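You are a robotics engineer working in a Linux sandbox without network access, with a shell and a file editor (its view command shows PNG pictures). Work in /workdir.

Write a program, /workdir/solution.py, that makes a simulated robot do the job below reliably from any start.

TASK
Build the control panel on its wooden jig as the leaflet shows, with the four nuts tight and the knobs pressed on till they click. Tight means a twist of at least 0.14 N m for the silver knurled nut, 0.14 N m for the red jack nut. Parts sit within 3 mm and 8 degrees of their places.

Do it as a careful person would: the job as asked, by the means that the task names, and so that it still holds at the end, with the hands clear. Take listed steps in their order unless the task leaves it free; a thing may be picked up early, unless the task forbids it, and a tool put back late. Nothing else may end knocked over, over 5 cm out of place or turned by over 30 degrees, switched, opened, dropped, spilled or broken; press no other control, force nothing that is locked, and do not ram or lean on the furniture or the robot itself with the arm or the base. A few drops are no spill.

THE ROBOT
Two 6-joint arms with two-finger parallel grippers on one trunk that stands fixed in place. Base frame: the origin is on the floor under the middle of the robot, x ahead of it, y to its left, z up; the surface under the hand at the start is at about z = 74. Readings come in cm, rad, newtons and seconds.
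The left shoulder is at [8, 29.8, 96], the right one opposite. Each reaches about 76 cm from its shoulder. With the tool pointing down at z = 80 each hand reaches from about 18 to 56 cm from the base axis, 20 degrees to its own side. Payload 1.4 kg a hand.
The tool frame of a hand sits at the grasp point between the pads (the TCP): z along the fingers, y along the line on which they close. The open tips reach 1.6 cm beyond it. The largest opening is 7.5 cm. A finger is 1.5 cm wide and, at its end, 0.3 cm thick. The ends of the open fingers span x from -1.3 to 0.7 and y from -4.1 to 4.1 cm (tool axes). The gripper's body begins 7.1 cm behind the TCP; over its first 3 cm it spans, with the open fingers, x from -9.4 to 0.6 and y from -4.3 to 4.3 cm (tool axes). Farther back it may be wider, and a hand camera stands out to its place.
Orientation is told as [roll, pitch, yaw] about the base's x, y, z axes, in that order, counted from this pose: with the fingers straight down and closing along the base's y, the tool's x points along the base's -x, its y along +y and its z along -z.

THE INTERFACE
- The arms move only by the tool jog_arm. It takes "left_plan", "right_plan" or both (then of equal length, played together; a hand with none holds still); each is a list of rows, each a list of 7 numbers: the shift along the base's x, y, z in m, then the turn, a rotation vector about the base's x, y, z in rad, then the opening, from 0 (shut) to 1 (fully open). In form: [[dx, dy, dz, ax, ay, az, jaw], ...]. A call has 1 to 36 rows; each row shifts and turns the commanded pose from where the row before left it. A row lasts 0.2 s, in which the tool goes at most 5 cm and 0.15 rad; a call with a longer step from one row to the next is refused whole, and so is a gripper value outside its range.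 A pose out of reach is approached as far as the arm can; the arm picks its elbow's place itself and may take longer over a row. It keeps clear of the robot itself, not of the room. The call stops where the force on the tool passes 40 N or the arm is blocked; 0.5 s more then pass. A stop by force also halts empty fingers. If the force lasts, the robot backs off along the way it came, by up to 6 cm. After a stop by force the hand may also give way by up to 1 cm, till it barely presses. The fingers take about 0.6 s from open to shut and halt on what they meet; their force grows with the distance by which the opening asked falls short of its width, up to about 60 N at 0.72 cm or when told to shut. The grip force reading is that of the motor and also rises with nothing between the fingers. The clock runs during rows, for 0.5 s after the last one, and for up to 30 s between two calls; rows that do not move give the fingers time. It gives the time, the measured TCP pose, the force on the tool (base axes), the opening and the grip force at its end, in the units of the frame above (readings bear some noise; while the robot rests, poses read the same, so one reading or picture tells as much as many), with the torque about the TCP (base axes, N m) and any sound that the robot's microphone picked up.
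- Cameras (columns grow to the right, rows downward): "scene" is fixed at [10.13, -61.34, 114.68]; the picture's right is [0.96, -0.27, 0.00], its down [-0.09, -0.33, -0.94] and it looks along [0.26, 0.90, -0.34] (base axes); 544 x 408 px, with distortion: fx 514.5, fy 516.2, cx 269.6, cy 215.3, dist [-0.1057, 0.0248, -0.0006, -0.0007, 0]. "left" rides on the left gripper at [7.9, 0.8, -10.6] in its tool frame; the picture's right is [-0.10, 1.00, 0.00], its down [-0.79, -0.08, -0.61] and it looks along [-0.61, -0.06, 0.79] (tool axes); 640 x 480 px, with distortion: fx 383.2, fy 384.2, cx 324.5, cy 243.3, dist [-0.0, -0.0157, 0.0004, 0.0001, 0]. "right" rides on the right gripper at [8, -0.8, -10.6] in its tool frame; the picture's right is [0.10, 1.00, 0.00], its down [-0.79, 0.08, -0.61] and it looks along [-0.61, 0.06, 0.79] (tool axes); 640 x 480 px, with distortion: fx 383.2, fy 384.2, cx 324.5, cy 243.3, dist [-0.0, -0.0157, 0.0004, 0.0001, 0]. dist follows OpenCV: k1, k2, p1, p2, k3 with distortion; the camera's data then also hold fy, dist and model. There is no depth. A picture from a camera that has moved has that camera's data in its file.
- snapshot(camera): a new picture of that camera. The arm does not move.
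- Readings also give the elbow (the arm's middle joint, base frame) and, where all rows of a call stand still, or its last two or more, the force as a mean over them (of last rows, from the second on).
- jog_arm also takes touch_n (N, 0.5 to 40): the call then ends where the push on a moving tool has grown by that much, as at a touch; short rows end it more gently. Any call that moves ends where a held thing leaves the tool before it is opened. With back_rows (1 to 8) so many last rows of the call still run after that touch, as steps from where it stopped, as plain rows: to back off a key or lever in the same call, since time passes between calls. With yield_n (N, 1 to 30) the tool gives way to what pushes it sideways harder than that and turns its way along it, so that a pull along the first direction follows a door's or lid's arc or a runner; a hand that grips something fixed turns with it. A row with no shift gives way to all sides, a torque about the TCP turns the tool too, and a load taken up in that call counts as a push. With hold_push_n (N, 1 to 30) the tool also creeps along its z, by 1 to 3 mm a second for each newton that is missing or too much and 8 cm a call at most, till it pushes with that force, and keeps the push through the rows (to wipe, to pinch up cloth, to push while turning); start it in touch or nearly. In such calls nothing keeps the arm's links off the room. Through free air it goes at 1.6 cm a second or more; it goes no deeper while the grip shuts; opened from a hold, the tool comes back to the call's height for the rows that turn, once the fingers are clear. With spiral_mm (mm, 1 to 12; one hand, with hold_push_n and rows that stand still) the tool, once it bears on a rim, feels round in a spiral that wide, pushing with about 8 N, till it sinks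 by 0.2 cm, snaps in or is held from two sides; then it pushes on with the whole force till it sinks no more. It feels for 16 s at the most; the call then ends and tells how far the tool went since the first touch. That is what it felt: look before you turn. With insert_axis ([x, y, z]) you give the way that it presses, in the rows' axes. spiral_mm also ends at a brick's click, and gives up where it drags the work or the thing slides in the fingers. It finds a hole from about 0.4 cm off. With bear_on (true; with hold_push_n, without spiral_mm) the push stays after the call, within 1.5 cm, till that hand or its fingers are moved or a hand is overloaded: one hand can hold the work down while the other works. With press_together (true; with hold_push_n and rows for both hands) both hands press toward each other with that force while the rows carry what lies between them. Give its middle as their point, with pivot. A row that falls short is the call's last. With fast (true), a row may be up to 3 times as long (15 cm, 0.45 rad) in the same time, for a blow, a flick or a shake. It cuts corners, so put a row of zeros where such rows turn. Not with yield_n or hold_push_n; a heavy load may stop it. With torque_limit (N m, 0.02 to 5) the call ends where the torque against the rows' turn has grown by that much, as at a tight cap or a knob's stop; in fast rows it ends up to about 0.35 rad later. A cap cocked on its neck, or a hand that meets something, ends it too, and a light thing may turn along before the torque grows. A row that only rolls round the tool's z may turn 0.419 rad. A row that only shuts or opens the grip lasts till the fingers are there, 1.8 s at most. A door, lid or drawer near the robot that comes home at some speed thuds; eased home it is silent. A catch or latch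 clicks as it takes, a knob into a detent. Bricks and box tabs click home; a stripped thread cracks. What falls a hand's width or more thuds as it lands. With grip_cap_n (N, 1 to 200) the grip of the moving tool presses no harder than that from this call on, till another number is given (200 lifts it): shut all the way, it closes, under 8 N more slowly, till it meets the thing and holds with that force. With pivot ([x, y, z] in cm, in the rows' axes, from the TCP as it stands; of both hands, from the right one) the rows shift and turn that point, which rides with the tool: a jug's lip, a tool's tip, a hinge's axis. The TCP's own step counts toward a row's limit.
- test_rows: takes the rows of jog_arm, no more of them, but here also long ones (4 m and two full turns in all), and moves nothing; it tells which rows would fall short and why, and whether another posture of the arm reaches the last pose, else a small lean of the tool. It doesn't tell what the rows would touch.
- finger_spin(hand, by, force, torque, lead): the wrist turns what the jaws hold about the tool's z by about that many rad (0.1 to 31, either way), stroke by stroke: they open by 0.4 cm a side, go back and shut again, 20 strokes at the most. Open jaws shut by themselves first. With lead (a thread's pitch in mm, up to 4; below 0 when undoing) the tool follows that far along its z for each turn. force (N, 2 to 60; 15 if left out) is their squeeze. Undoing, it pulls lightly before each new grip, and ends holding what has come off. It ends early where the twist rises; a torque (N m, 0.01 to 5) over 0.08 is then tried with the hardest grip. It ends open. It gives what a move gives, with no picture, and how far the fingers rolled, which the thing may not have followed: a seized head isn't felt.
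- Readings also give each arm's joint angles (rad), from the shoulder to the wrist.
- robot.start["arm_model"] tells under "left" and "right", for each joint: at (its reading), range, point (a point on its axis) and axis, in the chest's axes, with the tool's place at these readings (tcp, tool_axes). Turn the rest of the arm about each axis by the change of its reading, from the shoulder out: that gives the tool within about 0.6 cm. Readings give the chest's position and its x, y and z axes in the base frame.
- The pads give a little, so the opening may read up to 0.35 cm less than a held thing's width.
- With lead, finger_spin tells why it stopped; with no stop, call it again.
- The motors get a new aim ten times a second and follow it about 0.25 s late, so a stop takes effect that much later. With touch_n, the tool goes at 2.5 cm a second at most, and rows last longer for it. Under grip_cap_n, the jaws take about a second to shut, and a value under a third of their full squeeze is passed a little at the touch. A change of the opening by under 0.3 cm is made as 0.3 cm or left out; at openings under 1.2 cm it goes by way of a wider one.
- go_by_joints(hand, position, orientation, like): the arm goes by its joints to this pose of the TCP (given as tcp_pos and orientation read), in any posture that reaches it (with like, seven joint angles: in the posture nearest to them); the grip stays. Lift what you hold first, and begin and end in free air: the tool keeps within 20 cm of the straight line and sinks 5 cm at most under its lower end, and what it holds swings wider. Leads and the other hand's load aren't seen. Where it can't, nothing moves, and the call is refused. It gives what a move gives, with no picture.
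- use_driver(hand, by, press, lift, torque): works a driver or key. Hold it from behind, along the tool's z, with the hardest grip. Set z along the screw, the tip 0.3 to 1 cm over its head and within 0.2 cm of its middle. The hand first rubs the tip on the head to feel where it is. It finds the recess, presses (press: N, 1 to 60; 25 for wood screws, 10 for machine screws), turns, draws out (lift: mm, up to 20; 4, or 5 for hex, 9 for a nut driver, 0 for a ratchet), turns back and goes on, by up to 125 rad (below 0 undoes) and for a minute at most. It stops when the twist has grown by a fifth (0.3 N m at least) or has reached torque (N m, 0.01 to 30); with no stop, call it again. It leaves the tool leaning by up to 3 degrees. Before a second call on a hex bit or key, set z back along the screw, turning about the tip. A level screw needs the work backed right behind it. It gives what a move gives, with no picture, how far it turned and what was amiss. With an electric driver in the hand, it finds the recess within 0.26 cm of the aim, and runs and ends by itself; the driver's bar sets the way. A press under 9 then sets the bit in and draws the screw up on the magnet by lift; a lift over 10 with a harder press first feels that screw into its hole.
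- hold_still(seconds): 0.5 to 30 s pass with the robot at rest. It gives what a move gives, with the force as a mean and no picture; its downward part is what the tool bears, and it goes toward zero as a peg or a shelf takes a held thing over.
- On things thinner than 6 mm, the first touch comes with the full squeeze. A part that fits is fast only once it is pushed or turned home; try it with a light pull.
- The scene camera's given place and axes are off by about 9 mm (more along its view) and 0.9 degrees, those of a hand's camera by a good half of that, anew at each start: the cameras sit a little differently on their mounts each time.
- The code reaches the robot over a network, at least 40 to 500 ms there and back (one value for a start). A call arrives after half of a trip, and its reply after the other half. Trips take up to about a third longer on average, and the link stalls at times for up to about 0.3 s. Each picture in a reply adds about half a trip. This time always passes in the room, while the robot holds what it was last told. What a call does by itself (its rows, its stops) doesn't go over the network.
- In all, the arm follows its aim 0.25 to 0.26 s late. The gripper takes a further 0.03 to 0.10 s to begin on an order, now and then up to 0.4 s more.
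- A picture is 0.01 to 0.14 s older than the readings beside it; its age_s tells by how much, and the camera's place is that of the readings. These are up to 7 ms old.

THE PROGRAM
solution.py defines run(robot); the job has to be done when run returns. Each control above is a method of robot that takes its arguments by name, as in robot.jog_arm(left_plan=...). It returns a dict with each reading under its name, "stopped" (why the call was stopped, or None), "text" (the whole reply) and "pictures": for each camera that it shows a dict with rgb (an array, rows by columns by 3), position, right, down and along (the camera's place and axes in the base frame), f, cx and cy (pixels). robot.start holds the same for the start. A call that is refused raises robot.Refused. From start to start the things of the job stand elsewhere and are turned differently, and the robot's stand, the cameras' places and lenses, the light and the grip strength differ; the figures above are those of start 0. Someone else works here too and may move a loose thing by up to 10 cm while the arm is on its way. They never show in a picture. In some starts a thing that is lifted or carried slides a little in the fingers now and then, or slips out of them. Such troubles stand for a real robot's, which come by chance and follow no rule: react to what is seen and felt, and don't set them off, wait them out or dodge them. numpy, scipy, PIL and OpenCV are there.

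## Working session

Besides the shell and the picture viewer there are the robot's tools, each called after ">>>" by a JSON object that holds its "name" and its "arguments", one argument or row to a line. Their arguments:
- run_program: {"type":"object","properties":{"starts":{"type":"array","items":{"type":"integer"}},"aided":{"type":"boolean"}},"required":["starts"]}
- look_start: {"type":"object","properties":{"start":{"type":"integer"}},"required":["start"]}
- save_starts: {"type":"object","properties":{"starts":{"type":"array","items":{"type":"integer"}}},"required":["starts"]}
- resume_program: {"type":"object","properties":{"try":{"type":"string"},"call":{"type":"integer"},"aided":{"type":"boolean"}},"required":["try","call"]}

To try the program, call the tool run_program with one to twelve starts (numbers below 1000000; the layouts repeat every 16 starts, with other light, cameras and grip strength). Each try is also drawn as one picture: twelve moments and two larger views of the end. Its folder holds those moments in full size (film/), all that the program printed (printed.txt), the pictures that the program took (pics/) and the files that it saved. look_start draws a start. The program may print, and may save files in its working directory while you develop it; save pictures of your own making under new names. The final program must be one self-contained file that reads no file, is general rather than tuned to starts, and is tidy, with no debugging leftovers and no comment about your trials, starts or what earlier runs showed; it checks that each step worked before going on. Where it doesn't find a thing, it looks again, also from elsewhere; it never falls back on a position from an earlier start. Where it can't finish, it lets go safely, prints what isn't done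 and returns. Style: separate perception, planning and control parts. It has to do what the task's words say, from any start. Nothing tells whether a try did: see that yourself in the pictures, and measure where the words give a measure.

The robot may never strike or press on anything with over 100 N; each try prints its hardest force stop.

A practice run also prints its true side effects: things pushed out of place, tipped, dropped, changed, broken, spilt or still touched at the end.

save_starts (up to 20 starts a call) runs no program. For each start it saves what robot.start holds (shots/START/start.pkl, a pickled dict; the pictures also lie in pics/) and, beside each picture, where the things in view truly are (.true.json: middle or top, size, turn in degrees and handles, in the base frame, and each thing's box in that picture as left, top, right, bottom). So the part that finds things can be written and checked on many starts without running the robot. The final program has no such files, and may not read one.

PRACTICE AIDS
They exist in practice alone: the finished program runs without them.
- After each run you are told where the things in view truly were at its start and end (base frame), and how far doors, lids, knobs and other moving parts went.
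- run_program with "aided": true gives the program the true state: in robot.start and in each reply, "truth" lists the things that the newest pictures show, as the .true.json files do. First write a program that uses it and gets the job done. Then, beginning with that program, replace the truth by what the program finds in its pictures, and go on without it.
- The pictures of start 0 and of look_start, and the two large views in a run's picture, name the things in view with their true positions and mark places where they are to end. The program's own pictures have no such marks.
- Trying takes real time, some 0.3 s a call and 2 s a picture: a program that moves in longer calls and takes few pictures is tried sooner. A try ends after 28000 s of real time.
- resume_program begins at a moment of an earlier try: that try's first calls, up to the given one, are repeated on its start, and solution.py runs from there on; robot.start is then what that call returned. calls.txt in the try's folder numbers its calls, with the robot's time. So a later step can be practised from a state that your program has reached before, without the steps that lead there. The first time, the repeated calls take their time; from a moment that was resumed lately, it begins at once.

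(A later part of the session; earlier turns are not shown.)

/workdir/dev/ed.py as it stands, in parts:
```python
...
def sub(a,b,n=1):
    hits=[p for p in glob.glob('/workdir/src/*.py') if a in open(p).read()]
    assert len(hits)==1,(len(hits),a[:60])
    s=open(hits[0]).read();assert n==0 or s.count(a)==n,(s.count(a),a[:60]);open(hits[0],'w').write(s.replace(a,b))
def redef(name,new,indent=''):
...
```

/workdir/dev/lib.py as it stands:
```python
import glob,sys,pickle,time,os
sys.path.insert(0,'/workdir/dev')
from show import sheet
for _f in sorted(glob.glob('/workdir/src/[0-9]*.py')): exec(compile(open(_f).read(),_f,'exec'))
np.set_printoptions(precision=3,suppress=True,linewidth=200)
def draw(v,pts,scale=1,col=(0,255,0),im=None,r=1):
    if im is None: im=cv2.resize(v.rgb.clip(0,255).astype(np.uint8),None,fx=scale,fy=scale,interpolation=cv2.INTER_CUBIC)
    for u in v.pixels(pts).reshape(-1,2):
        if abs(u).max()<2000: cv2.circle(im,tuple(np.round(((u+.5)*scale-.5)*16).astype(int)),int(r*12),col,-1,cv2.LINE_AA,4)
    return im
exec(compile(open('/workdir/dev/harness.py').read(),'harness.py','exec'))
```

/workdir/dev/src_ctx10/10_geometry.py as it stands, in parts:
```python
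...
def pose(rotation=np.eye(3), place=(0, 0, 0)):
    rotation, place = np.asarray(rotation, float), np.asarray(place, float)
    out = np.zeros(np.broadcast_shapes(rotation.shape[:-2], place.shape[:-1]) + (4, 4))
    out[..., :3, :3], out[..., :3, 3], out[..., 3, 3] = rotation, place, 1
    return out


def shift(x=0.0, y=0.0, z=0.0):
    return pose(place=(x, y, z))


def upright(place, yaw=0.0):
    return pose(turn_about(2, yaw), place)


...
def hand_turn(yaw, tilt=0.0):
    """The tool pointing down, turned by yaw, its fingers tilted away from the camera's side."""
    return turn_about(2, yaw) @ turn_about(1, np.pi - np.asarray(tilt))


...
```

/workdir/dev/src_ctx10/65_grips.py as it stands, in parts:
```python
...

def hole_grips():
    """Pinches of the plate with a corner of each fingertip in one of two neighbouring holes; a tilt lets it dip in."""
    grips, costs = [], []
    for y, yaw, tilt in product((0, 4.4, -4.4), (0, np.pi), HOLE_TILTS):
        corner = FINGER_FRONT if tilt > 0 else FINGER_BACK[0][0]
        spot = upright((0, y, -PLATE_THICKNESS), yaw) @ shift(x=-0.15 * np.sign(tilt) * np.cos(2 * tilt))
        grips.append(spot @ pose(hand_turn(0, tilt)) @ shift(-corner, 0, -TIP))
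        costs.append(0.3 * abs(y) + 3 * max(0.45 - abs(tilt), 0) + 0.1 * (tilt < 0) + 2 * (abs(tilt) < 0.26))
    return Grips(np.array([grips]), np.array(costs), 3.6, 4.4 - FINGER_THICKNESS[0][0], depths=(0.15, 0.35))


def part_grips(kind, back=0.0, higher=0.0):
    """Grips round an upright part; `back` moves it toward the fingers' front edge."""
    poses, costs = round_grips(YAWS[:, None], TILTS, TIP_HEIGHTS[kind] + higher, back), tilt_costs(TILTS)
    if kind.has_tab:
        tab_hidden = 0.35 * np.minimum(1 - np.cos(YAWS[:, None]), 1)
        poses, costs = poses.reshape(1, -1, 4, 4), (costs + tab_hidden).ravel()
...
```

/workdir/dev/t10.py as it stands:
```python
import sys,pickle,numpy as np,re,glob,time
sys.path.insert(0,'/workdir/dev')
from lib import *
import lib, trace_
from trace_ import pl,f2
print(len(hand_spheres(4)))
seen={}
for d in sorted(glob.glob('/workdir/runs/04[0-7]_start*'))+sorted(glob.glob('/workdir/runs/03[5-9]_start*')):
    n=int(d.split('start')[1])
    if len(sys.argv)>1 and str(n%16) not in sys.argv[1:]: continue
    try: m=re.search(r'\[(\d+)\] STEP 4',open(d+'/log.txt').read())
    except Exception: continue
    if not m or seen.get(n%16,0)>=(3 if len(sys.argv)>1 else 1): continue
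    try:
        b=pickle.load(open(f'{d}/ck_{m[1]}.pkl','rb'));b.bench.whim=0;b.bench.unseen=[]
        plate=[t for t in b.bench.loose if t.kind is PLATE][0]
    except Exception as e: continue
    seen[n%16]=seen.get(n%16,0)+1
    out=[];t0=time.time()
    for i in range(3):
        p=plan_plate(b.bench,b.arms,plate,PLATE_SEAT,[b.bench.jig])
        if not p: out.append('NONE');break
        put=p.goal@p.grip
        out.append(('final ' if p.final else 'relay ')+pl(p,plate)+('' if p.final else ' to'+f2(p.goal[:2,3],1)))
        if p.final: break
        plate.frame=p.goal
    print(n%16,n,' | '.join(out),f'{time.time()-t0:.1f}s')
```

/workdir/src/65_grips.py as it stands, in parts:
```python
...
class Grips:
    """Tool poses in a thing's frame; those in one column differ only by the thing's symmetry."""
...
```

```bash
cd /workdir && cat src/65_grips.py
```

```text
# ======================================================================================
# Planning: grips, transfers and strokes
# ======================================================================================

TILTS = np.radians(np.arange(-35, 46, 5))
HOLE_CHORD = 0.9
HOLE_TILTS = np.radians([13, 16, 20, 27, 35, 45, 55, -14, -18, -23, -28, -35])
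TIP_HEIGHTS = {VOLUME: 0.7, TONE: 0.7, JACK: 0.7, SILVER_NUT: 0.1, RED_NUT: 0.1, KNOB: 0.55}
LIFT = 4.5
FIRST_STROKE = 8  # steps of YAWS


@dataclass
class Grips:
    """Tool poses in a thing's frame; those in one column differ only by the thing's symmetry."""
    poses: np.ndarray
    costs: np.ndarray
    width: float
    opening: float
    least_room: float = 0.1
    depths: tuple = (0.0,)  # how much lower to reach, try by try


@dataclass
class Transfer:
    """How a thing gets from where it is to its goal in one grip."""
    cost: float
    arm: object
    grips: Grips
    grip: np.ndarray  # the tool's pose in the thing's frame
    way_out: np.ndarray
    goal: np.ndarray = None
    final: bool = False


def round_grips(yaws, tilts, height, back=0.0):
    """Tool poses about an upright thing's axis, the lowest corner of the tips at this height."""
    yaws, tilts = np.broadcast_arrays(yaws, tilts)
    axes, x = hand_turn(yaws, tilts), np.minimum(0.5 * tilts - 0.05 + back, FINGER_FRONT)
    corner = np.maximum((FINGER_FRONT - x) * np.sin(tilts), (FINGER_BACK[0][0] - x) * np.sin(tilts))
    return pose(axes, (height + corner)[..., None] * UP - x[..., None] * axes[..., 0] - TIP * axes[..., 2])


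def tilt_costs(tilts):
    return 2.5 * tilts ** 2 + 0.6 * np.maximum(-tilts, 0)


def edge_grips(frame, least_depth):
    """Pinches across the plate, reaching as far below its top as the table or the jig lets them."""
    grips, costs = [], []
    for y, wanted, yaw in product((0.3, -1.1, 1.1, -2.2, 2.2), (0.6, 0.4), (np.pi / 2, -np.pi / 2)):
        tips = carry(frame, [(x, y + side, 0) for x in (-2.6, -1.8, 1.8, 2.6) for side in (-0.5, 0.5)])
        free = (tips[:, 2] - np.where(JIG.solids[0].beside(tips) < 0.3, 0, TABLE)).min()
        depth = np.clip(free, least_depth, wanted)
        for tilt in np.radians([0, 10, 20, -10] if depth > 0.5 else [0]):
            grips.append(shift(y=y, z=-depth) @ round_grips(yaw, tilt, 0))
            costs.append(0.12 * abs(y - 0.3) + 2 * abs(tilt) + 0.6 - depth if free > depth - 0.1 else np.inf)
    return Grips(np.array([grips]), np.array(costs), PLATE.width, PLATE.width + 1.0, depths=(0.05, 0.2))


def hole_grips(frame):
    """Pinches of the plate with a corner of each fingertip in one of two neighbouring holes.

    The corner's flanks rise at two slopes, which decide where it dips in deepest. A propped plate is pressed less.
    """
    grips, costs = [], []
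    for y, yaw, tilt in product((0, 4.4, -4.4), (0, np.pi), HOLE_TILTS):
        corner, slopes = (FINGER_FRONT, (np.pi / 2 - tilt, tilt)) if tilt > 0 else (FINGER_BACK[0][0], (-tilt, 0.83 + tilt))
        before, behind = 1 / np.tan(slopes)
        dip = HOLE_CHORD / (before + behind)
        spot = upright((0, y, -PLATE_THICKNESS), yaw) @ shift(x=np.clip(dip * (before - behind) / 2, -0.22, 0.22))
        grips.append(spot @ pose(hand_turn(0, tilt)) @ shift(-corner, 0, -TIP))
        costs.append(0.3 * abs(y) + 4 * max(0.33 - dip, 0) + 2 * (abs(tilt) < 0.26))
    return Grips(np.array([grips]), np.array(costs), 3.6, 4.4 - FINGER_THICKNESS[0][0], depths=(0.15, 0.35))


def part_grips(kind, back=0.0, higher=0.0):
    """Grips round an upright part; `back` moves it toward the fingers' front edge."""
    poses, costs = round_grips(YAWS[:, None], TILTS, TIP_HEIGHTS[kind] + higher, back), tilt_costs(TILTS)
    if kind.has_tab:
        tab_hidden = 0.35 * np.minimum(1 - np.cos(YAWS[:, None]), 1)
        poses, costs = poses.reshape(1, -1, 4, 4), (costs + tab_hidden).ravel()
    return Grips(poses, costs, kind.width, kind.width + 1.2)


def relay_grips(kind):
    """Grips that are good enough to move a part to a better place, the surest first."""
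    yield part_grips(kind)
    for back, higher in ((0, 0.1), (0.3, 0.2), (0.7, 0.3)):
        yield replace(part_grips(kind, back, higher), opening=kind.width + 0.7, least_room=0.0)


def pinches_itself(kind, grips, width):
    """For each grip, whether the closing fingers would meet the part elsewhere than at this width."""
    back = inverse(grips)
    x, y, z = np.moveaxis(TIPPED_EDGES[kind].points @ np.swapaxes(back[:, :3, :3], 1, 2) + back[:, None, :3, 3], -1, 0)
    within = (x > finger_section(z)[0] - 0.15) & (x < FINGER_FRONT + 0.15) & (z < TIP + 0.15)
    return (within & (np.abs(y) > width / 2 + 0.03)).any(1)


def stray_grips(part):
    """Pinches across the broad bodies of a part that lies anyhow; those are best in which it can be stood up."""
    for solid in (solid for solid in part.kind.solids if solid.radius > 0.8):
        leeway = max((solid.high - solid.low) / 2 - 0.4, 0)
        yaws, tilts, aside, past = np.array(list(product(YAWS, YAWS, {0, leeway, -leeway}, (0.45, 0.28, 0.15)))).T
        axes = hand_turn(yaws, tilts)
        grips = pose(axes, np.outer((solid.low + solid.high) / 2 + aside, UP) - (TIP - past)[:, None] * axes[..., 2])
        _, rolled, steep = (part.frame[2, :3] @ axes).T
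        costs = (2.5 * np.abs(tilts - np.clip(tilts, TILTS[0], TILTS[-1])) + 0.4 * np.abs(tilts) + 1.5 * (0.45 - past)
                 + np.abs(aside) + 1.5 * np.abs(rolled) + (1 + steep) + 0.4 * (solid.high - solid.low < 0.5))
        good = (steep < -0.68) & (np.abs(rolled) < 0.6)
        good[good] = ~pinches_itself(part.kind, grips[good], 2 * solid.radius)
        for gap, extra in ((1.2, 0), (0.6, 0.5)):
            yield Grips(grips[good], costs[good] + extra, 2 * solid.radius, 2 * solid.radius + gap, 0.0)


def visit_costs(bench, arm, tools, opening, but, way_out, least_room=0.1):
    """What speaks against coming down to these tool poses; infinite where arm or hand don't fit."""
    stops = pose(place=np.array([0, 0.2, 0.5, 1])[:, None] * np.asarray(way_out)[..., None, :]) @ tools[..., None, :, :]
    q = arm.calibration.backward(stops)
    slack = arm.calibration.slack(q).min(-1)
    room, good = np.full(slack.shape, -1.0), slack > 0.03
    if good.any():
        room[good] = free_room(bench, arm, q[good].reshape(-1, 6), hand_spheres(opening), but).reshape(-1, 4).min(1)
    costs = (0.04 / np.clip(slack, 0.03, 0.4) + 0.25 / np.clip(room, 0.1, 1.0)
             + 0.3 * np.abs(q[..., 0, 4] - np.pi / 2) + 0.05 * np.abs(q[..., 0, 5]))
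    return np.where(room > least_room, costs, np.inf)


def worst_on_stroke(costs, steps):
    """For each yaw (the first axis), the worst cost met on a clockwise stroke from there."""
    return np.max([np.roll(costs, k, 0) for k in range(steps + 1)], 0)


def plan_transfer(bench, arms, thing, start, grips, goal, touched=()):
    """The best way to take a thing from start to goal, or None.

    A final goal comes with the things that the tips may touch there.
    """
    costs, picks, plans = bench.varied(grips.costs), start @ grips.poses, []
    slanted = picks[..., :3, 2] * LIFT / np.minimum(picks[..., 2:3, 2], -0.5)
    beneath = [bench.jig, *touched] if start[2, 3] > -0.8 else []
    for arm in arms:
        puts = visit_costs(bench, arm, goal @ grips.poses, grips.opening, [thing, *touched], 3 * UP)
        if thing.kind in NUTS and touched:
            puts = worst_on_stroke(puts, FIRST_STROKE)
        for way_out, extra in ((np.broadcast_to(LIFT * UP, slanted.shape), 0), (slanted, 0.3)):
            takes = visit_costs(bench, arm, picks, grips.opening, [thing, *beneath], way_out, grips.least_room)
            eyes = way_out + (picks @ arm.linkage.mount)[..., :3, 3]
            takes += 0.8 * behind_shelf(bench, eyes, start[:3, 3] - [0.5, 0, 0])
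            total = takes.min(0) + puts.min(0) + costs + extra
            k = total.argmin()
            take, put = takes[:, k].argmin(), puts[:, k].argmin()
            plans.append(Transfer(total[k], arm, grips, grips.poses[take, k], way_out[take, k],
                                  goal @ grips.poses[put, k] @ inverse(grips.poses[take, k]), bool(touched)))
            if total[k] < 2:
                break
    best = min(plans, key=lambda plan: plan.cost)
    return best if np.isfinite(best.cost) else None


def plan_strokes(bench, arms, kind, seat, touched):
    """The arm, its grip at the start of a stroke and the stroke's length, for turning a nut down."""
    grips, choices = round_grips(YAWS[:, None], TILTS, 0.22), []
    for arm in arms:
        costs = visit_costs(bench, arm, seat @ grips, kind.width + 1.0, touched, 2.5 * UP)
        costs += bench.varied(tilt_costs(TILTS))
        for steps in range(5, 20):
            total = worst_on_stroke(costs, steps) + 18 / steps
            start = np.unravel_index(total.argmin(), total.shape)
            choices.append((total[start], arm, grips[start], steps * (YAWS[1] - YAWS[0])))
    best = min(choices, key=lambda choice: choice[0])
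    return best[1:] if np.isfinite(best[0]) else None


def best_apart(places, costs, most, apart=4.0):
    """The indices of the cheapest places that aren't close to each other."""
    chosen, costs = [], costs.copy()
    while len(chosen) < most and np.isfinite(costs).any():
        chosen.append(costs.argmin())
        costs[norm(places - places[chosen[-1]]) < apart] = np.inf
    return chosen


def free_spots(bench, but):
    """Places on the table with room around them and within easy reach, the best first."""
    spots = np.array([(x, y, TABLE) for x in range(-16, 14) for y in range(-20, 21)], float)
    room = np.min([thing.distance(spots + 0.3 * UP) for thing in bench.things(but)], 0)
    ahead, beside, _ = carry(inverse(bench.shelf.frame), spots).T
    costs = 0.6 * np.maximum(4.5 - room, 0) + 0.1 * np.maximum(np.abs(ahead - 37) - 3, 0) + 0.02 * np.abs(beside)
    return spots[best_apart(spots, np.where((room > 2.8) & (ahead > 25), costs, np.inf), 6)]


def blind_spots(bench, views, covers):
    """Places on the table that the views show poorly, the worst first."""
    spots = np.array([(x, y, TABLE + 0.8) for x in range(-18, 19) for y in range(-24, 25)], float)
    shown = sum(clearness(view, spots, covers) for view in views)
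    wanted = (shown < 0.6) & (bench.jig.distance(spots) > 0.8) & (carry(inverse(bench.shelf.frame), spots)[:, 0] > 16)
    return spots[best_apart(spots, np.where(wanted, shown + 0.01 * norm(spots), np.inf), 7, 8.0)]


def plate_spots(bench, but):
    """Poses for the plate to lie in: those on its rest, and those where the mat has most room."""
    rim = thing_spheres(PLATE, shift(z=0.3))
    on_rest = [lying(PLATE, REST_TOP + (x, 0, 0), yaw) for yaw in (0, np.pi) for x in (0, 0.9, 1.5)]
    on_rest = [frame for frame in on_rest if bench.room(frame[None], rim, [*but, bench.rest])[0] > 0.3]
    x, y, yaw = np.array(list(product(range(-15, 14), range(-16, 17, 2), np.radians(np.arange(-90, 91, 30))))).T
    frames = lying(PLATE, np.c_[x, y, np.full(len(x), TABLE)], yaw)
    fingers = np.array([(side * 2.6, 0, 0.9, 1.0) for side in (1, -1)])
    room = bench.room(frames, np.vstack([rim[::3], fingers]), but, 2.5)
    ahead = carry(inverse(bench.shelf.frame), frames[:, :3, 3])[:, 0]
    costs = 0.1 * np.maximum(np.abs(ahead - 40) - 5, 0) + 0.3 * np.abs(yaw) + 0.03 * np.abs(y) - room
    return on_rest, frames[best_apart(frames[:, :3, 3], np.where(room > 0.5, costs, np.inf), 10)]


def plan_plate(bench, arms, plate, goal, touched):
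    """The plate's next move. It is best taken by its edges where it lies raised, and gets there by its holes."""
    def by_edges(start, least_depth):
        return plan_transfer(bench, arms, plate, start, edge_grips(start, least_depth), goal, touched)

    def by_holes(spots, least_depth):
        plans = [(plan_transfer(bench, arms, plate, plate.frame, hole_grips(plate.frame), spot), by_edges(spot, least_depth))
                 for spot in spots if norm(spot[:3, 3] - plate.place) > 0.5]
        plans = [(relay.cost + onward.cost, relay) for relay, onward in plans if relay and onward]
        return min(plans, key=lambda plan: plan[0])[1] if plans else None

    on_rest, on_mat = plate_spots(bench, [plate])
    ways = [(by_edges, plate.frame, 0.4), (by_holes, on_rest, 0.4),
            (by_edges, plate.frame, PLATE_THICKNESS), (by_holes, on_mat, PLATE_THICKNESS)]
    order = np.argsort(bench.varied(0.4 * np.arange(len(ways))))
    return next(filter(None, (way(*terms) for way, *terms in (ways[k] for k in order))), None)


def plan_relay(bench, arms, part):
    """A transfer to a place from which the part is easy to take, or None."""
    kind, spots = part.kind, free_spots(bench, [part])[:3]
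    goals = [lying(kind, spot, yaw) for yaw in ((0, 1, -1, 2, -2, 3) if kind.has_tab else (0,)) for spot in spots
             if norm(spot - part.place) > 2]
    for grips in relay_grips(kind):
        if any(np.isfinite(visit_costs(bench, arm, part.frame @ grips.poses, grips.opening, [part], 0.1 * UP,
                                       grips.least_room)).any() for arm in arms):
            for goal in goals:
                plan = plan_transfer(bench, arms, part, part.frame, grips, goal)
                if plan:
                    return plan
    return None


def plan_fetch(bench, arms, things, goal, touched, fussy):
    """Which of these like things to take next, and how. If fussy, a poor grip is bettered by a relay."""
    if things[0].kind is PLATE:
        return things[0], plan_plate(bench, arms, things[0], goal, touched)
    options = []
    for part in things:
        plan = plan_transfer(bench, arms, part, part.frame, part_grips(part.kind), goal, touched)
        options.append((plan.cost if plan else np.inf, part, plan))
        if options[-1][0] < 1.5:
            break
    for cost, part, plan in sorted(options, key=lambda option: option[0]):
        if cost > (2.0 + bench.whim if fussy else 99):
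            plan = plan_relay(bench, arms, part) or plan
        if plan:
            return part, plan
    return things[0], None


def plan_rescue(bench, arms, part):
    """How to take up a stray part, or None."""
    options = [(np.inf, None)]
    for grips, arm in product(stray_grips(part), arms):
        costs = bench.varied(grips.costs) + visit_costs(bench, arm, part.frame @ grips.poses, grips.opening, [part],
                                                        LIFT * UP, grips.least_room)
        options += [(cost, Transfer(cost, arm, grips, grip, LIFT * UP)) for cost, grip in zip(costs, grips.poses)]
    return min(options, key=lambda option: option[0])[1]


def stood_up(kind, held, spot):
    """Poses in which the hand can hold a round part on a spot of the table."""
    frames = pose(hand_turn(YAWS[:, None], TILTS).reshape(-1, 3, 3) @ held[:3, :3])
    lowest = (frames[:, 2, :3] @ rims(kind).T).min(1)
    frames[:, :3, 3] = spot - frames[:, :3, :3] @ kind.middle * [1, 1, 0] - np.outer(lowest, UP)
    return frames


def plan_put_down(bench, arm, kind, held, opening):
    """Where the thing in the hand can be put down in the grip that it has, as upright as may be; or None."""
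    if kind is PLATE:
        frames = np.array([frame for frames in plate_spots(bench, ()) for frame in frames]).reshape(-1, 4, 4)
        costs = 2.0 * np.arange(len(frames))
    else:
        frames = np.array([stood_up(kind, held, spot) for spot in free_spots(bench, ())]).reshape(-1, 4, 4)
        costs = 5 * lean(frames) + np.linspace(0, 0.6, len(frames)) + 0.1 * np.abs(heading(frames))
    tools = raised(frames @ inverse(held), hand_spheres(opening), TABLE)
    costs += visit_costs(bench, arm, tools, opening, (), 3 * UP)
    return frames[costs.argmin()] if np.isfinite(costs).any() else None
```

```bash
cd /workdir && cat src/85_handling.py
```

```text
# ======================================================================================
# Control: taking things and putting them down
# ======================================================================================

GRIP_FORCES = {VOLUME: 25, TONE: 25, JACK: 25, PLATE: 30, SILVER_NUT: 30, RED_NUT: 30, KNOB: 45}
SURE, LIKELY = 0.55, 0.33  # the share of its edges that a thing has to show
CLEAR_OF_ALL = 5.5


class Handler(Worker):
    """Carries one thing at a time: `load` is that thing and `held` its pose in the tool's frame."""

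    def __init__(self, robot):
        super().__init__(robot)
        self.load = self.held = self.wide = None
        self.last_touch, self.in_vain = np.zeros(3), []

    def covers(self, but=()):
        return [thing for thing in self.bench.things(but) if thing.kind is not NEIGHBOURS]

    def survey(self, wanted):
        """Finds the loose things anew; after a mishap from other places, and fallen ones of the wanted kind too."""
        bench, change = self.bench, min(self.bench.whim, 1.0)
        known, views = [] if bench.surveyed else bench.loose, []

        def search(new_views, heights):
            views.extend(new_views)
            bench.loose = list(known)
            plate = find_plate(views, self.covers() + [bench.shelf], heights) if PLATE in bench.missing() else None
            bench.loose += [plate] if plate else []
            bench.loose += search_table(views, self.covers() + [bench.shelf])

        places = SURVEY + change * bench.chance.uniform(-3, 3, 3) * [1, 1, 0]
        search(self.look_over(places, 25 - 2 * change, change), NEAR_TABLE)
        if bench.missing():
            places = blind_spots(bench, views, self.covers(bench.loose) + [bench.shelf])
            search(self.look_over(places, 21, change), NEAR_TABLE)
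        if wanted in bench.missing() and change:
            places = [np.r_[self.last_touch[:2], -1.0], np.array([0, 5.0, 0]), np.array([0, -5.0, 0])]
            search([view for place in places for view in self.views_around(place, (21, 21, 21))], ANY_HEIGHT)
            for _ in range(bench.missing().count(wanted) if wanted is not PLATE else 0):
                bench.loose += self.hunt(wanted, views)
        bench.unseen, bench.surveyed = [], True

    def hunt(self, kind, views):
        """Looks closely at the places where a fallen part may be. Gives a list with the part, if it is found."""
        covers, found = self.covers() + [self.bench.shelf], []
        for place in stray_spots(kind, views, covers, self.last_touch, self.in_vain):
            views.extend(self.views_around(place))
            found.append(measure_stray(kind, place, views, covers))
            if found[-1][0] > 1.5:
                break
            self.in_vain.append(place)
        _, part = max(found, key=lambda one: one[0], default=(0, None))
        return [part] if part else []

    def look_again(self, thing, view):
        """Measures a thing from close by. Tells whether it is there, and whether all is as it was known."""
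        fit = measure_again(thing, view, self.covers([thing]))
        if fit.share() < (LIKELY if thing.is_stray else SURE):
            return False, False
        moved = norm(fit.frame[:3, 3] - thing.place)
        thing.frame = fit.frame if thing.is_stray else settled(thing.kind, fit.frame)
        newcomers = search_table([view], self.covers() + [self.bench.shelf])
        self.bench.loose += newcomers
        return True, moved < 0.6 and not newcomers

    def approach(self, thing, plan):
        """Brings the open hand above the thing; False if the plan has to be made anew."""
        def go_above():
            plan.arm.jaw = plan.grips.opening
            self.go(plan.arm, shift(*plan.way_out) @ thing.frame @ plan.grip)

        go_above()
        there, as_known = self.look_again(thing, plan.arm.look(self.covers()))
        if not there:
            for view in self.look_over([thing.place], 19, self.bench.whim):
                there, as_known = self.look_again(thing, view)
            if not there:
                raise Mishap(f"the {thing.kind.name} is no longer where it was")
            go_above()
        return as_known

    def take_hold(self, thing, plan):
        """Grips the thing; False if the plan has to be made anew."""
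        arm, grips = plan.arm, plan.grips
        if not self.approach(thing, plan):
            return False
        self.wide, self.last_touch = grips.opening, thing.place
        for depth in grips.depths:
            arm.come_down(thing.frame @ plan.grip, plan.way_out, depth)
            held = inverse(arm.tool) @ thing.frame
            held[1, 3] = inverse(plan.grip)[1, 3]
            if arm.grip(grips.width, GRIP_FORCES[thing.kind]):
                self.bench.loose.remove(thing)
                self.load, self.held = thing, held
                return True
            arm.set_jaw(self.wide)
        raise Mishap(f"the fingers missed the {thing.kind.name}")

    def pick(self, thing, plan):
        """Takes the thing up; False if the plan has to be made anew."""
        if not self.take_hold(thing, plan):
            return False
        self.out.move(shift(*plan.way_out) @ thing.frame @ plan.grip, step=1.0)
        self.look_at_load()
        return True

    def sees_load(self):
        """Measures how the load sits in the fingers. Tells whether that worked."""
        arm, kind = self.out, self.load.kind
        if arm.opening < 0.5:
            raise Dropped(f"the {kind.name} has left the fingers")
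        view = arm.look(self.covers() + [Thing(kind, arm.tool @ self.held)])
        fit = measure_held(kind, self.held, view, self.covers())
        if fit.share() > 0.42:
            self.held = inverse(view.tool) @ fit.frame
        return fit.share() > 0.3

    def look_at_load(self):
        if not self.sees_load():
            raise Mishap(f"the {self.load.kind.name} doesn't sit in the fingers as it should")

    def carry_to(self, frame):
        arm = self.out
        spheres = np.vstack([hand_spheres(arm.opening), thing_spheres(self.load.kind, self.held)])
        self.go(arm, frame @ inverse(self.held), spheres)

    def move_load(self, frame, step=0.3):
        self.out.move(frame @ inverse(self.held), step=step, touching=True)

    def height_over(self, frame):
        return (self.out.tool @ self.held)[2, 3] - frame[2, 3]

    def release(self, frame):
        """Leaves the load at this pose and draws back."""
        arm, thing = self.out, self.load
        thing.frame, self.load, self.last_touch = frame, None, frame[:3, 3]
        self.bench.loose.append(thing)
        arm.set_jaw(self.wide)
        arm.move(shift(z=3) @ arm.tool, step=1.0)
        return thing

    def put_down(self, frame):
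        self.carry_to(shift(z=2) @ frame)
        self.sees_load()
        self.out.come_down(raised(frame @ inverse(self.held), hand_spheres(self.wide), TABLE), UP, 0.08)
        return self.release(frame)

    def set_right(self, part):
        """Takes up a stray part and stands it on the table, or as nearly so as one grip allows."""
        plan = plan_rescue(self.bench, self.arms, part)
        if not plan:
            raise Mishap(f"the fallen {part.kind.name} can't be reached")
        if self.take_hold(part, plan):
            self.put_away()
            place = carry(part.frame, part.kind.middle)
            views = list(self.views_around(place))
            _, found = measure_stray(part.kind, place, views, self.covers([part]), part.frame[:3, 2])
            if not found:
                raise Mishap(f"the {part.kind.name} has rolled away")
            part.frame = found.frame

    def fetch(self, kind, goal, touched):
        """Takes up a thing of this kind in a grip that suits the goal. Gives the goal, turned as suits the grip."""
        bench, relays = self.bench, 0
        for _ in range(12):
            if not bench.surveyed:
                self.survey(kind)
            things = [thing for thing in bench.loose if thing.kind is kind and not thing.is_stray]
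            strays = [thing for thing in bench.loose if thing.is_stray
                      and (thing.kind is kind or bench.jig.distance(thing.place[None])[0] < 3)]
            if strays:
                self.set_right(strays[0])
                continue
            if not things:
                raise Mishap(f"no {kind.name} is to be seen")
            thing, plan = plan_fetch(bench, self.arms, things, goal, touched, fussy=relays < 2)
            if not plan:
                raise Mishap(f"the {kind.name} can't be reached")
            if self.pick(thing, plan):
                if plan.final:
                    return plan.goal
                self.put_down(plan.goal)
                relays += 1
        raise Mishap(f"the {kind.name} can't be taken")

    def put_away(self):
        """Lifts the hand clear and puts down what it holds."""
        arm = self.out
        over_jig = self.bench.jig.distance(arm.tool[None, :3, 3] * [1, 1, 0])[0] < 3
        with suppress(OutOfReach):
            arm.move(raised(arm.tool, hand_spheres(arm.opening), CLEAR_OF_ALL if over_jig else TRAVEL_HEIGHT), step=1.0)
        if self.load:
            frame = plan_put_down(self.bench, arm, self.load.kind, self.held, self.wide)
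            if frame is None:
                raise Mishap(f"there is no room to put the {self.load.kind.name} down")
            self.put_down(frame)

    def recover(self):
        """Frees the hand after a mishap. Nothing on the table is sure any more."""
        arm = self.out
        if arm:
            if not self.load and arm.jaw == 0:
                arm.set_jaw(min(max(self.wide, arm.opening + 0.8), FULL_OPENING))
            self.put_away()
        self.bench.forget()
```

```bash
cd /workdir && cat dev/ed.py dev/build.sh dev/sol_dev.py; cat dev/e56.py
```

```text
import glob
def sub(a,b,n=1):
    hits=[p for p in glob.glob('/workdir/src/*.py') if a in open(p).read()]
    assert len(hits)==1,(len(hits),a[:60])
    s=open(hits[0]).read();assert n==0 or s.count(a)==n,(s.count(a),a[:60]);open(hits[0],'w').write(s.replace(a,b))
def redef(name,new,indent=''):
    import re
    pat=re.compile(r'^'+indent+r'def '+name+r'\(.*?(?=^\n*(?:'+indent+r'(?:def |@)|[^\s])|\Z)',re.S|re.M)
    hits=[p for p in glob.glob('/workdir/src/*.py') if re.search(r'^'+indent+'def '+name+r'\(',open(p).read(),re.M)]
    assert len(hits)==1,(name,hits)
    L=open(hits[0]).read().split('\n');i=next(k for k,l in enumerate(L) if l.startswith(indent+'def '+name+'('));j=i+1
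    while j<len(L) and (not L[j].strip() or L[j].startswith(indent+' ')): j+=1
    while not L[j-1].strip(): j-=1
    if not new.strip():
        while j<len(L) and not L[j].strip(): j+=1
    L[i:j]=new.strip('\n').split('\n') if new.strip() else [];open(hits[0],'w').write('\n'.join(L))
def method(name,new): redef(name,new,'    ')
#!/bin/sh
cat /workdir/src/[0-9]*.py > /workdir/solution.py && python -c "import ast;ast.parse(open('/workdir/solution.py').read())" && wc -l /workdir/solution.py
import sys; sys.path.insert(0,'/workdir/dev')
import trace_ as T
def run(robot): T.main(robot)
import sys; sys.path.insert(0,'/workdir/dev')
from ed import *
redef('hole_grips','''
def hole_grips(frame):
    """Pinches of the plate with a corner of each fingertip in one of two neighbouring holes.

    The corner's flanks rise at two slopes, which decide where it dips in deepest. A propped plate is pressed less.
    """
    grips, costs = [], []
    for y, yaw, tilt in product((0, 4.4, -4.4), (0, np.pi), HOLE_TILTS):
        corner, slopes = (FINGER_FRONT, (np.pi / 2 - tilt, tilt)) if tilt > 0 else (FINGER_BACK[0][0], (-tilt, 0.83 + tilt))
        before, behind = 1 / np.tan(slopes)
        dip = HOLE_CHORD / (before + behind)
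        spot = upright((0, y, -PLATE_THICKNESS), yaw) @ shift(x=np.clip(dip * (before - behind) / 2, -0.22, 0.22))
        grips.append(spot @ pose(hand_turn(0, tilt)) @ shift(-corner, 0, -TIP))
        costs.append(0.3 * abs(y) + 4 * max(0.33 - dip, 0) + 2 * (abs(tilt) < 0.26))
    return Grips(np.array([grips]), np.array(costs), 3.6, 4.4 - FINGER_THICKNESS[0][0], depths=(0.15, 0.35))
''')
sub("hole_grips(), spot)","hole_grips(plate.frame), spot)")
sub("HOLE_TILTS = ","HOLE_CHORD = 0.9\nHOLE_TILTS = ")
```

```bash
cd /workdir && cat > dev/e57.py <<'EOF'
import sys; sys.path.insert(0,'/workdir/dev')
from ed import *
redef('hole_grips','''
def hole_grips():
    """Pinches of the plate with a corner of each fingertip in one of two neighbouring holes.

    The corner's flanks rise at two slopes, which decide where it dips in deepest.
    """
    grips, costs = [], []
    for y, yaw, tilt in product((0, 4.4, -4.4), (0, np.pi), HOLE_TILTS):
        corner = FINGER_FRONT if tilt > 0 else FINGER_BACK[0][0]
        before, behind = 1 / np.tan((np.pi / 2 - tilt, tilt) if tilt > 0 else (-tilt, 0.83 + tilt))
        dip = HOLE_CHORD / (before + behind)
        spot = upright((0, y, -PLATE_THICKNESS), yaw) @ shift(x=np.clip(dip * (before - behind) / 2, -0.22, 0.22))
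        grips.append(spot @ pose(hand_turn(0, tilt)) @ shift(-corner, 0, -TIP))
        costs.append(0.3 * abs(y) + 4 * max(0.33 - dip, 0) + 2 * (abs(tilt) < 0.26))
    return Grips(np.array([grips]), np.array(costs), 3.6, 4.4 - FINGER_THICKNESS[0][0], depths=(0.15, 0.35))
''')
sub("hole_grips(plate.frame), spot)","hole_grips(), spot)")
EOF
python dev/e57.py && awk 'length>120{print FILENAME": "FNR}' src/*.py; python dev/unused.py; timeout 500 python dev/t10.py 0 7 15; cp dev/sol_dev.py solution.py
```

```text
undefined set()
282
0 288 relay right cost 5.1 yaw 4 tilt -6 out(0.0 0.0 4.5) to(10.0 -6.0) | relay left cost 3.4 yaw 30 tilt -18 out(0.0 0.0 4.5) to(-10.3 0.0) | final right cost 1.5 yaw 90 tilt 10 out(0.0 0.0 4.5) 7.6s
0 416 relay right cost 1.5 yaw 4 tilt -7 out(0.0 0.0 4.5) to(10.0 -8.0) | relay left cost 3.8 yaw 30 tilt -18 out(0.0 0.0 4.5) to(-10.3 0.0) | final right cost 1.5 yaw 90 tilt 10 out(0.0 0.0 4.5) 7.3s
7 439 relay left cost 3.2 yaw 179 tilt -18 out(0.0 0.0 4.5) to(-11.2 0.0) | final right cost 1.6 yaw 90 tilt -10 out(0.0 0.0 4.5) 2.6s
15 447 relay left cost 3.7 yaw 10 tilt -22 out(1.7 0.7 4.5) to(-9.7 0.0) | final left cost 1.3 yaw -90 tilt 0 out(0.0 0.0 4.5) 3.0s
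7 359 relay left cost 3.2 yaw 179 tilt -18 out(0.0 0.0 4.5) to(-11.2 0.0) | final right cost 1.6 yaw 90 tilt -10 out(0.0 0.0 4.5) 2.5s
```

```bash
cd /workdir && cat src/90_job.py; cat dev/trace_.py; cat dev/rep.py
```

```text
# ======================================================================================
# Control: the job
# ======================================================================================

IN_POCKETS = (VOLUME, VOLUME, TONE, JACK)
ON_THREADS = (SILVER_NUT, SILVER_NUT, SILVER_NUT, RED_NUT)
PLATE_SEAT = upright((POCKETS[0, 0], 0, 1.0))
NUT_SEATS = upright(POCKETS * [1, 1, 0] + UP)
NUT_STARTS = {SILVER_NUT: 0.6, RED_NUT: 0.45}  # above the seat, where the thread takes
KNOB_SEATS = upright(POCKETS[:3] * [1, 1, 0] + 1.95 * UP)
INTO_POCKET = ((0.15, 0.04), (0.22, 0.08), (0.15, 0.3), (0.32, 0.04), (0.25, 0.3))
OVER_SHAFTS = ((0.15, 0.01), (0.25, 0.02), (0.35, 0.03), (0.45, 0.02))
OVER_BUSHES = ((0.1, 0.01), (0.16, 0.02), (0.22, 0.01), (0.3, 0.03))
OVER_SHAFT = ((0.18, 0.04), (0.28, 0.04), (0.38, 0.04), (0.48, 0.04))
TWIST, THREAD_PITCH = 0.26, 0.1
FIRM_PUSH = 28
ATTEMPTS = 9


class Builder(Handler):
    """The leaflet's steps."""

    def near(self, place):
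        """The fitted things that the tips may come close to when working at this place."""
        return [thing for thing in self.bench.fitted if thing.kind is PLATE or norm(thing.place[:2] - place[:2]) < 1]

    def hover(self, frame):
        """Holds the load at this pose, measured anew."""
        self.out.move(shift(z=0.3) @ frame @ inverse(self.held), step=1.0)
        self.look_at_load()
        self.out.move(frame @ inverse(self.held))
        self.out.settle(frame @ inverse(self.held), 0.04, 3)

    def feel_round(self, frame, radius, rock):
        """Rubs the load round this pose, twice, rocking it about its axis."""
        part = np.arange(1, 19) / 18
        sway = radius * np.sqrt(np.abs(np.sin(np.pi * part)))
        way = frame @ upright(np.c_[sway * np.cos(4 * np.pi * part), sway * np.sin(4 * np.pi * part), 0 * part],
                              rock * np.sin((6 if rock < 0.1 else 2) * np.pi * part))
        self.out.jog(self.out.joints_for(way @ inverse(self.held)), touching=True)

    def work_in(self, goal, rim, searches):
        """Lowers the load past a rim so high above the goal. Each search is a radius and a rocking angle."""
        def sinks():
            self.move_load(shift(z=rim - 0.7) @ goal, 0.25)
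            return self.height_over(goal) < rim - 0.38

        for radius, rock in searches:
            self.hover(shift(z=rim + 0.22) @ goal)
            if sinks():
                return
            self.move_load(shift(z=rim - 0.2) @ goal)
            self.feel_round(shift(z=rim - 0.2) @ goal, radius, rock)
            if sinks():
                return
        raise Mishap(f"the {self.load.kind.name} doesn't go in")

    def see_at(self, kind, seat, views, heights):
        """The poses in which these views show a thing of this kind at or above the seat."""
        covers = [thing for thing in self.covers() if thing.kind is not kind or norm(thing.place - seat[:3, 3]) > 1.5]
        fits = (measure_seated(kind, seat, view, covers, heights) for view in views)
        return (fit.frame for fit in fits if fit.share() > SURE)

    def left_at(self, kind, seat, heights):
        """The thing that an earlier attempt has left at or above this seat, if there is one."""
        frames = list(self.see_at(kind, seat, self.views_around(seat[:3, 3]), heights)) if self.bench.whim else []
        if len(frames) < 2:
            return None
        self.bench.loose, self.bench.unseen = [Thing(kind, mean_pose(frames))], []
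        return self.bench.loose[0]

    def accept(self, thing, seat, tolerance=0.2):
        """Counts the thing as fitted once it is seen to be at its seat."""
        frames, views = [], chain([self.out.look(self.covers())], self.views_around(seat[:3, 3], (17, 19, 21)))
        for frame in self.see_at(thing.kind, seat, views, (0, 0.3)):
            frames.append(frame)
            if is_at(mean_pose(frames), seat, tolerance):
                self.bench.loose.remove(thing)
                self.bench.fitted.append(thing)
                thing.frame = seat
                return
        raise Mishap(f"the {thing.kind.name} isn't at its place")

    def seat_part(self, kind, k):
        seat = upright(POCKETS[k])
        part = self.left_at(kind, seat, (0, 0.3, 0.6))
        if not part or not is_at(part.frame, seat):
            self.fetch(kind, seat, [self.bench.jig])
            self.carry_to(shift(z=2.4) @ seat)
            self.work_in(seat, POCKET_DEPTH, INTO_POCKET)
            part = self.release(seat)
        self.accept(part, seat)

    def mend_pockets(self):
        """Seats anew the parts that a mishap has moved in their pockets."""
        views = list(self.views_around(PLATE_SEAT[:3, 3], (23, 23, 23)))
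        for part in list(self.bench.fitted):
            frames = list(self.see_at(part.kind, part.frame, views, (0, 0.3, 0.6)))
            if len(frames) >= 2 and not is_at(mean_pose(frames), part.frame, 0.25):
                self.bench.fitted.remove(part)
        for k, kind in enumerate(IN_POCKETS):
            if not self.near(POCKETS[k]):
                self.seat_part(kind, k)

    def lay_plate(self):
        if self.bench.whim:
            self.mend_pockets()
        plate = self.left_at(PLATE, PLATE_SEAT, (0, 0.3, 0.6))
        if not plate or not is_at(plate.frame, PLATE_SEAT):
            self.fetch(PLATE, PLATE_SEAT, [self.bench.jig])
            self.carry_to(shift(z=3.6) @ PLATE_SEAT)
            self.work_in(PLATE_SEAT, 2.2, OVER_SHAFTS)
            self.work_in(PLATE_SEAT, 0.62, OVER_BUSHES)
            plate = self.release(PLATE_SEAT)
        self.accept(plate, PLATE_SEAT)

    def stroke(self, grip, start, length, sink=0.0, step=0.13, **options):
        """Turns the hand clockwise about a nut's axis. Gives how far it got and whether the twist stopped it."""
        arm, part = self.out, np.linspace(0, 1, int(abs(length) / step) + 2)[1:]
        way = start @ upright(np.outer(-sink * part, UP), -length * part) @ grip
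        stopped = arm.jog(arm.joints_for(way), touching=True, **options)
        turned = -heading(inverse(start) @ arm.tool @ inverse(grip))
        return length / 2 + wrap(turned - length / 2), stopped

    def start_nut(self, kind, k):
        """Sets a nut on its thread and gives it a first turn."""
        start = shift(z=NUT_STARTS[kind]) @ NUT_SEATS[k]
        goal = self.fetch(kind, start, self.near(POCKETS[k]))
        self.carry_to(shift(z=2.6) @ goal)
        if kind is SILVER_NUT:
            self.work_in(goal, SHAFT_TOP - goal[2, 3], OVER_SHAFT)
        self.hover(shift(z=0.35) @ goal)
        try:
            self.move_load(shift(z=-0.2) @ goal, 0.2)
            self.stroke(inverse(self.held), shift(z=-0.2) @ goal, 1.3, torque_limit=TWIST)
        finally:
            nut = self.release(start)
        return nut

    def tighten(self, nut, k):
        """Turns a nut down, stroke by stroke, till the twist stops two strokes in a row early. Tells whether it did."""
        seat = NUT_SEATS[k]
        plan = plan_strokes(self.bench, self.arms, nut.kind, seat, self.near(POCKETS[k]) + [nut])
        if not plan:
            raise Mishap("the nut can't be reached")
        arm, grip, length = plan
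        arm.jaw = self.wide = nut.kind.width + 1.0
        self.go(arm, shift(z=2.5) @ seat @ grip)
        arm.look(self.covers())
        start, allowed = shift(z=0.1) @ seat, 2 * np.pi * (NUT_STARTS[nut.kind] / THREAD_PITCH + 4)
        arm.come_down(start @ grip, UP)
        early_stops, stopped = 0, False
        while early_stops < 2 and allowed > 0:
            if not arm.grip(nut.kind.width, 45):
                raise Mishap("the nut isn't on its thread")
            turned, stopped = self.stroke(grip, start, min(length, 1.2) if stopped else length, sink=0.1,
                                          step=0.06 if stopped else 0.13, torque_limit=TWIST)
            early_stops = early_stops + 1 if stopped and turned < 0.6 else 0
            allowed -= max(turned, 0.5)
            arm.set_jaw(self.wide)
            self.stroke(grip, start @ upright((0, 0, 0), -turned), -turned)
            arm.settle(start @ grip, 0.1, 2)
        arm.move(shift(z=2.5) @ start @ grip, step=1.0)
        return early_stops >= 2

    def fit_nut(self, kind, k):
        """A nut that only spins is upside down; as a stray, it gets turned over before the next one is fetched."""
        nut = self.left_at(kind, NUT_SEATS[k], (0, 0.3, 0.6)) or self.start_nut(kind, k)
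        if not self.tighten(nut, k):
            nut.frame = turned_over(kind, NUT_SEATS[k])
            nut = self.start_nut(kind, k)
            if not self.tighten(nut, k):
                raise Mishap("the nut doesn't get tight")
        self.accept(nut, NUT_SEATS[k])

    def push_home(self, goal):
        """Pushes the knob in the hand down till it clicks or the push is firm, and lets go of it."""
        arm = self.out
        try:
            for depth in np.arange(0.3, 2.6, 0.25):
                if arm.clicked or arm.force[2] > FIRM_PUSH:
                    break
                self.move_load(shift(z=-depth) @ goal)
            self.move_load(goal)
        finally:
            knob = self.release(goal)
        return knob

    def press_again(self, knob, k):
        """Gives a firm push to a knob that is on its shaft already."""
        touched = self.near(POCKETS[k])
        plan = plan_transfer(self.bench, self.arms, knob, knob.frame, part_grips(KNOB), knob.frame, touched)
        if not plan or not self.take_hold(knob, plan):
            raise Mishap("the knob on the shaft can't be gripped")
        self.out.clicked = False
        return self.push_home(KNOB_SEATS[k])

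    def press_knob(self, k):
        knob = self.left_at(KNOB, KNOB_SEATS[k], (0, 0.35, 0.7, 1.05))
        if knob:
            knob = self.press_again(knob, k)
        else:
            goal = self.fetch(KNOB, KNOB_SEATS[k], self.near(POCKETS[k]))
            self.carry_to(shift(z=2.4) @ goal)
            self.out.clicked = False
            self.work_in(goal, SHAFT_TOP - goal[2, 3], OVER_SHAFT)
            knob = self.push_home(goal)
            if not self.out.clicked:
                raise Mishap("the knob didn't click")
        self.accept(knob, KNOB_SEATS[k], 0.3)

    def steps(self):
        yield "finding the jig", self.get_ready
        for k, kind in enumerate(IN_POCKETS):
            yield f"{kind.name} in pocket {k + 1}", partial(self.seat_part, kind, k)
        yield "plate", self.lay_plate
        for k, kind in enumerate(ON_THREADS):
            yield f"{kind.name} at hole {k + 1}", partial(self.fit_nut, kind, k)
        for k in range(3):
            yield f"knob on shaft {k + 1}", partial(self.press_knob, k)

    def persist(self, step):
        """Does a step, anew and a little differently after each mishap. Tells whether it was done."""
        for attempt in range(ATTEMPTS):
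            self.bench.whim = 0.25 * attempt
            try:
                if attempt:
                    self.recover()
                step()
                return True
            except Mishap as mishap:
                print(f"Mishap: {mishap}")
                if isinstance(mishap, Dropped):
                    self.load, self.last_touch = None, self.out.tool[:3, 3]
        return False

    def withdraw(self):
        self.recover()
        self.park()


def run(robot):
    builder = Builder(robot)
    undone = list(builder.steps())
    while undone and builder.persist(undone[0][1]):
        undone.pop(0)
    builder.persist(builder.withdraw if undone else builder.park)
    print("Not done: " + ", ".join(name for name, _ in undone) if undone else "The control panel is built.")
# development only: wraps the program with a log (log.txt), pictures of fits and checkpoints
from lib import *
import lib,functools,traceback
LOG=[None];R=[None];B=[None]
def log(*a):
    if LOG[0] is None: LOG[0]=open('log.txt','a',buffering=1)
    print(f'[{R[0].n}]',*a,file=LOG[0])
def f2(x,n=2): return '('+' '.join(f'{v:.{n}f}' for v in np.ravel(x))+')'
def six(T): d=untwist(T);return f2(d[:3])+f2(np.degrees(d[3:]),0)
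class Spy2(Spy):
    def __getattr__(s,name):
        if name.startswith('__'): raise AttributeError(name)
        f=getattr(s.r,name)
        def call(**k):
            x=f(**k);s.n+=1
            if x.get('truth') is not None: s.truth=x['truth']
            if name=='jog_arm':
                side='left' if 'left_plan' in k else 'right'
                pickle.dump((s.n,side,np.array(k[side+'_plan']),{a:b for a,b in k.items() if 'plan' not in a},{a:b for a,b in x.items() if a.startswith(side)},x.get('stopped'),'out of reach' in x['text']),open('moves.pkl','ab'))
            if x.get('stopped'): log('STOP',x['stopped'][:110])
            extra=[l for l in x.get('text','').split('\n') if l and not re.match(r'((left|right)_(tcp_pos|orientation|contact_force|wrist_torque|opening|finger_force|joint angles|elbow|mean force):|(left|right) joints allow|time|chest|truth|stopped|stops so far)',l)]
            if extra and name!='snapshot': log('TEXT',' | '.join(extra)[:200])
            return x
        return call
def true_near(kind,place):
    if not R[0].truth: return ''
    T=[t for t in truth_things(R[0].truth,jig_of(layout())) if t.kind is kind]
    if not T: return ''
    t=min(T,key=lambda t:norm(t.place-place));return t
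def err(kind,frame):
    t=true_near(kind,frame[:3,3])
    return '' if not t else 'err'+f2(frame[:3,3]-t.place,1)+(f'{deg(wrap(heading(frame)-heading(t.frame))):.0f}' if kind.has_tab or kind is PLATE else '')
def shot(tag,kind,view,fit):
    p=carry(fit.frame,part_edges(kind,fit.frame,view.eye[:3,3]).points);n=f'{R[0].n:04}{tag}'
    c=np.clip(view.pixels(fit.frame[None,:3,3]+[0,0,.7])[0],(110,90),(530,390)).astype(int)
    t=true_near(kind,fit.frame[:3,3]);pickle.dump(dict(view=pack(view),kind=kind,frame=fit.frame,true=t and t.frame,held=B[0].held,covers=B[0].covers()),open(n+'.pkl','wb'))
    if kind is PLATE: sv(n,view,p,scale=1)
    else: sv(n,view,p,crop=(c[0]-105,c[1]-80,c[0]+105,c[1]+80),scale=3)
def after(cls,name,fn):
    old=getattr(cls,name)
    def new(*a,**k):
        r=old(*a,**k);fn(r,*a,**k);return r
    setattr(cls,name,new)
def before(cls,name,fn):
    old=getattr(cls,name)
    def new(*a,**k):
        fn(*a,**k);return old(*a,**k)
    setattr(cls,name,new)
def st(a): return f'F{f2(a.force,0)} M{a.reading("wrist_torque")[2]:.2f} o{a.opening:.2f}'
def pl(p,th):
    T=th.frame@p.grip;return f"{p.arm.side} cost {p.cost:.1f} yaw {deg(np.arctan2(-T[0,1],T[1,1])):.0f} tilt {np.degrees(np.arcsin(-T[2,0])):.0f} out{f2(p.way_out,1)}"
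def install():
    after(lib,'measure_again',lambda f,th,v,c:(log(' again',f'{f.share():.2f}',f2(f.values[:3]),'jig',int(v.on_jig),err(th.kind,f.frame)),shot('a',th.kind,v,f)))
    after(lib,'measure_held',lambda f,k,h,v,c:(log(' held',f'{f.share():.2f}/{f.share(TAB_EDGE):.2f}',six(inverse(v.tool@h)@f.frame),'jig',int(v.on_jig),f2(B[0].out.drift),err(k,f.frame)),shot('h',k,v,f)))
    after(lib,'measure_seated',lambda f,k,s,v,c,h=0:(log(' seated',f'{f.share():.2f}',six(inverse(s)@f.frame),'jig',int(v.on_jig),err(k,f.frame)),shot('s',k,v,f)))
    before(Handler,'take_hold',lambda s,th,p:log('pick' if p.final else 'relay',th.kind.name,f2(th.place,1),pl(p,th)))
    after(Arm,'come_down',lambda r,a,T,*w:log(' down',f2((a.tool-T)[:3,3]),st(a)))
    after(Arm,'set_jaw',lambda r,a,o,**k:o==0 and (k.get('grip_cap_n')!=45 or not 1.5<a.opening<2.15) and log(' shut',st(a)))
    after(Handler,'move_load',lambda r,s,T,*a:log('  load',f'z{T[2,3]:.2f}',six(inverse(upright(T[:3,3]))@s.out.tool@s.held@upright((0,0,0),-heading(T))),st(s.out)))
    before(Builder,'feel_round',lambda s,T,r,k:log('  round',r,k))
    after(Builder,'stroke',lambda r,s,g,T,l,*a,**k:l>0 and log('  stroke',f'{r[0]:.2f}/{l:.2f}',st(s.out)))
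    after(lib,'plan_strokes',lambda r,*a:log('strokes',r and (r[0].side,deg(np.arcsin(-r[1][2,0])),round(r[2],1))))
    after(Handler,'survey',lambda r,s,w:log('survey',*[t.kind.name[:3]+f2(t.place[:2],0)+('!' if t.is_stray else '') for t in s.bench.loose],'missing',*[k.name[:3] for k in s.bench.missing()]))
    def true_stray(kind,place):
        T=[t for t in R[0].truth or [] if NAME.get(t['name']) is kind]
        if not T: return ''
        at=lambda t:np.array(t['centre'])-np.r_[jig_of(layout()),76.5]
        t=min(T,key=lambda t:norm(at(t)-place));return f"true{f2(at(t),1)}t{t['tilt']}"
    def stray(r,kind,place,views,covers,top=None):
        ev,p=r;log(' stray',kind.name[:3],f2(place,1),f'ev {ev:.1f}',p and f2(carry(p.frame,kind.middle),1)+f't{deg(lean(p.frame)):.0f}',true_stray(kind,place))
        near=clearest(views,place[None],covers,5)
        pickle.dump(dict(views=[pack(v) for v in near],kind=kind,place=place,covers=covers,true=true_stray(kind,place)),open(f'{R[0].n:04}x.pkl','wb'))
    after(lib,'measure_stray',stray)
    after(lib,'plan_put_down',lambda r,b,a,k,h,o:log(' put down',r is not None and f2(r[:3,3],1)+f'lean {deg(lean(r)):.0f} tilt {deg(lean(r@inverse(h)@pose(np.diag([-1,1,-1])))):.0f}'))
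    before(Mishap,'__init__',lambda s,*a:log('MISHAP',*a))
    def check(s,step):
        log('STEP',len(s.bench.fitted),f'cpu {time.process_time():.0f}');pickle.dump(s,open(f'ck_{R[0].n}.pkl','wb'))
    before(Builder,'persist',check)
def start(robot,ck=None):
    R[0]=Spy2(robot);install();pickle.dump({a:b for a,b in robot.start.items() if a not in ('pictures','truth')},open('moves.pkl','wb'))
    if ck:
        b=pickle.load(open(ck,'rb'));R[0].n=int(re.search(r'ck_(\d+)',ck).group(1))
        for a in b.arms: a.robot=R[0];a.clicked=False
        b.bench.whim=0
    else: b=Builder(R[0])
    B[0]=b;return b
def main(robot,ck=None,upto=13):
    b=start(robot,ck);undone=list(b.steps())[len(b.bench.fitted)+1 if ck else 0:upto]
    try:
        while undone and b.persist(undone[0][1]): undone.pop(0)
        b.persist(b.withdraw if undone else b.park);print('FAILED '+undone[0][0] if undone else 'done',R[0].n)
    except Exception as e: print('CRASH',undone[0][0] if undone else '',repr(e));log(traceback.format_exc())
# compact report of a batch of runs: python rep.py 023
import sys,glob,re
for d in sorted(glob.glob(f'/workdir/runs/{sys.argv[1]}_*'),key=lambda d:int(d.split('start')[1])):
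    try: L=open(d+'/log.txt').read().split('\n')
    except Exception: print(d.split('_')[-1],open(d+'/printed.txt').read()[-600:].replace('\n',' | '));continue
    n=int(d.split('start')[1]);P=[l for l in open(d+'/printed.txt').read().split('\n') if l and not l.startswith('Mishap')]
    step=0;ev=[];rounds={};lo={}
    for l in L:
        if ' STEP ' in l: step=int(l.split()[2])
        if 'MISHAP' in l: ev.append(f's{step}'+l.replace(' MISHAP','')[:75])
        if ' relay ' in l: ev.append(f's{step}R')
        if ' round ' in l: rounds[step]=rounds.get(step,0)+1
        m=re.search(r'(again|held|seated) (\d\.\d\d)',l)
        if m: lo[m[1][0]]=min(lo.get(m[1][0],(9,)),(float(m[2]),l.split(']')[0][1:]))
    print(n,f'L{n%16}',P[-1][:70] if P else '','rounds',rounds,'low',' '.join(f'{k}{v[0]}@{v[1]}' for k,v in lo.items()),'|',' '.join(ev))
```

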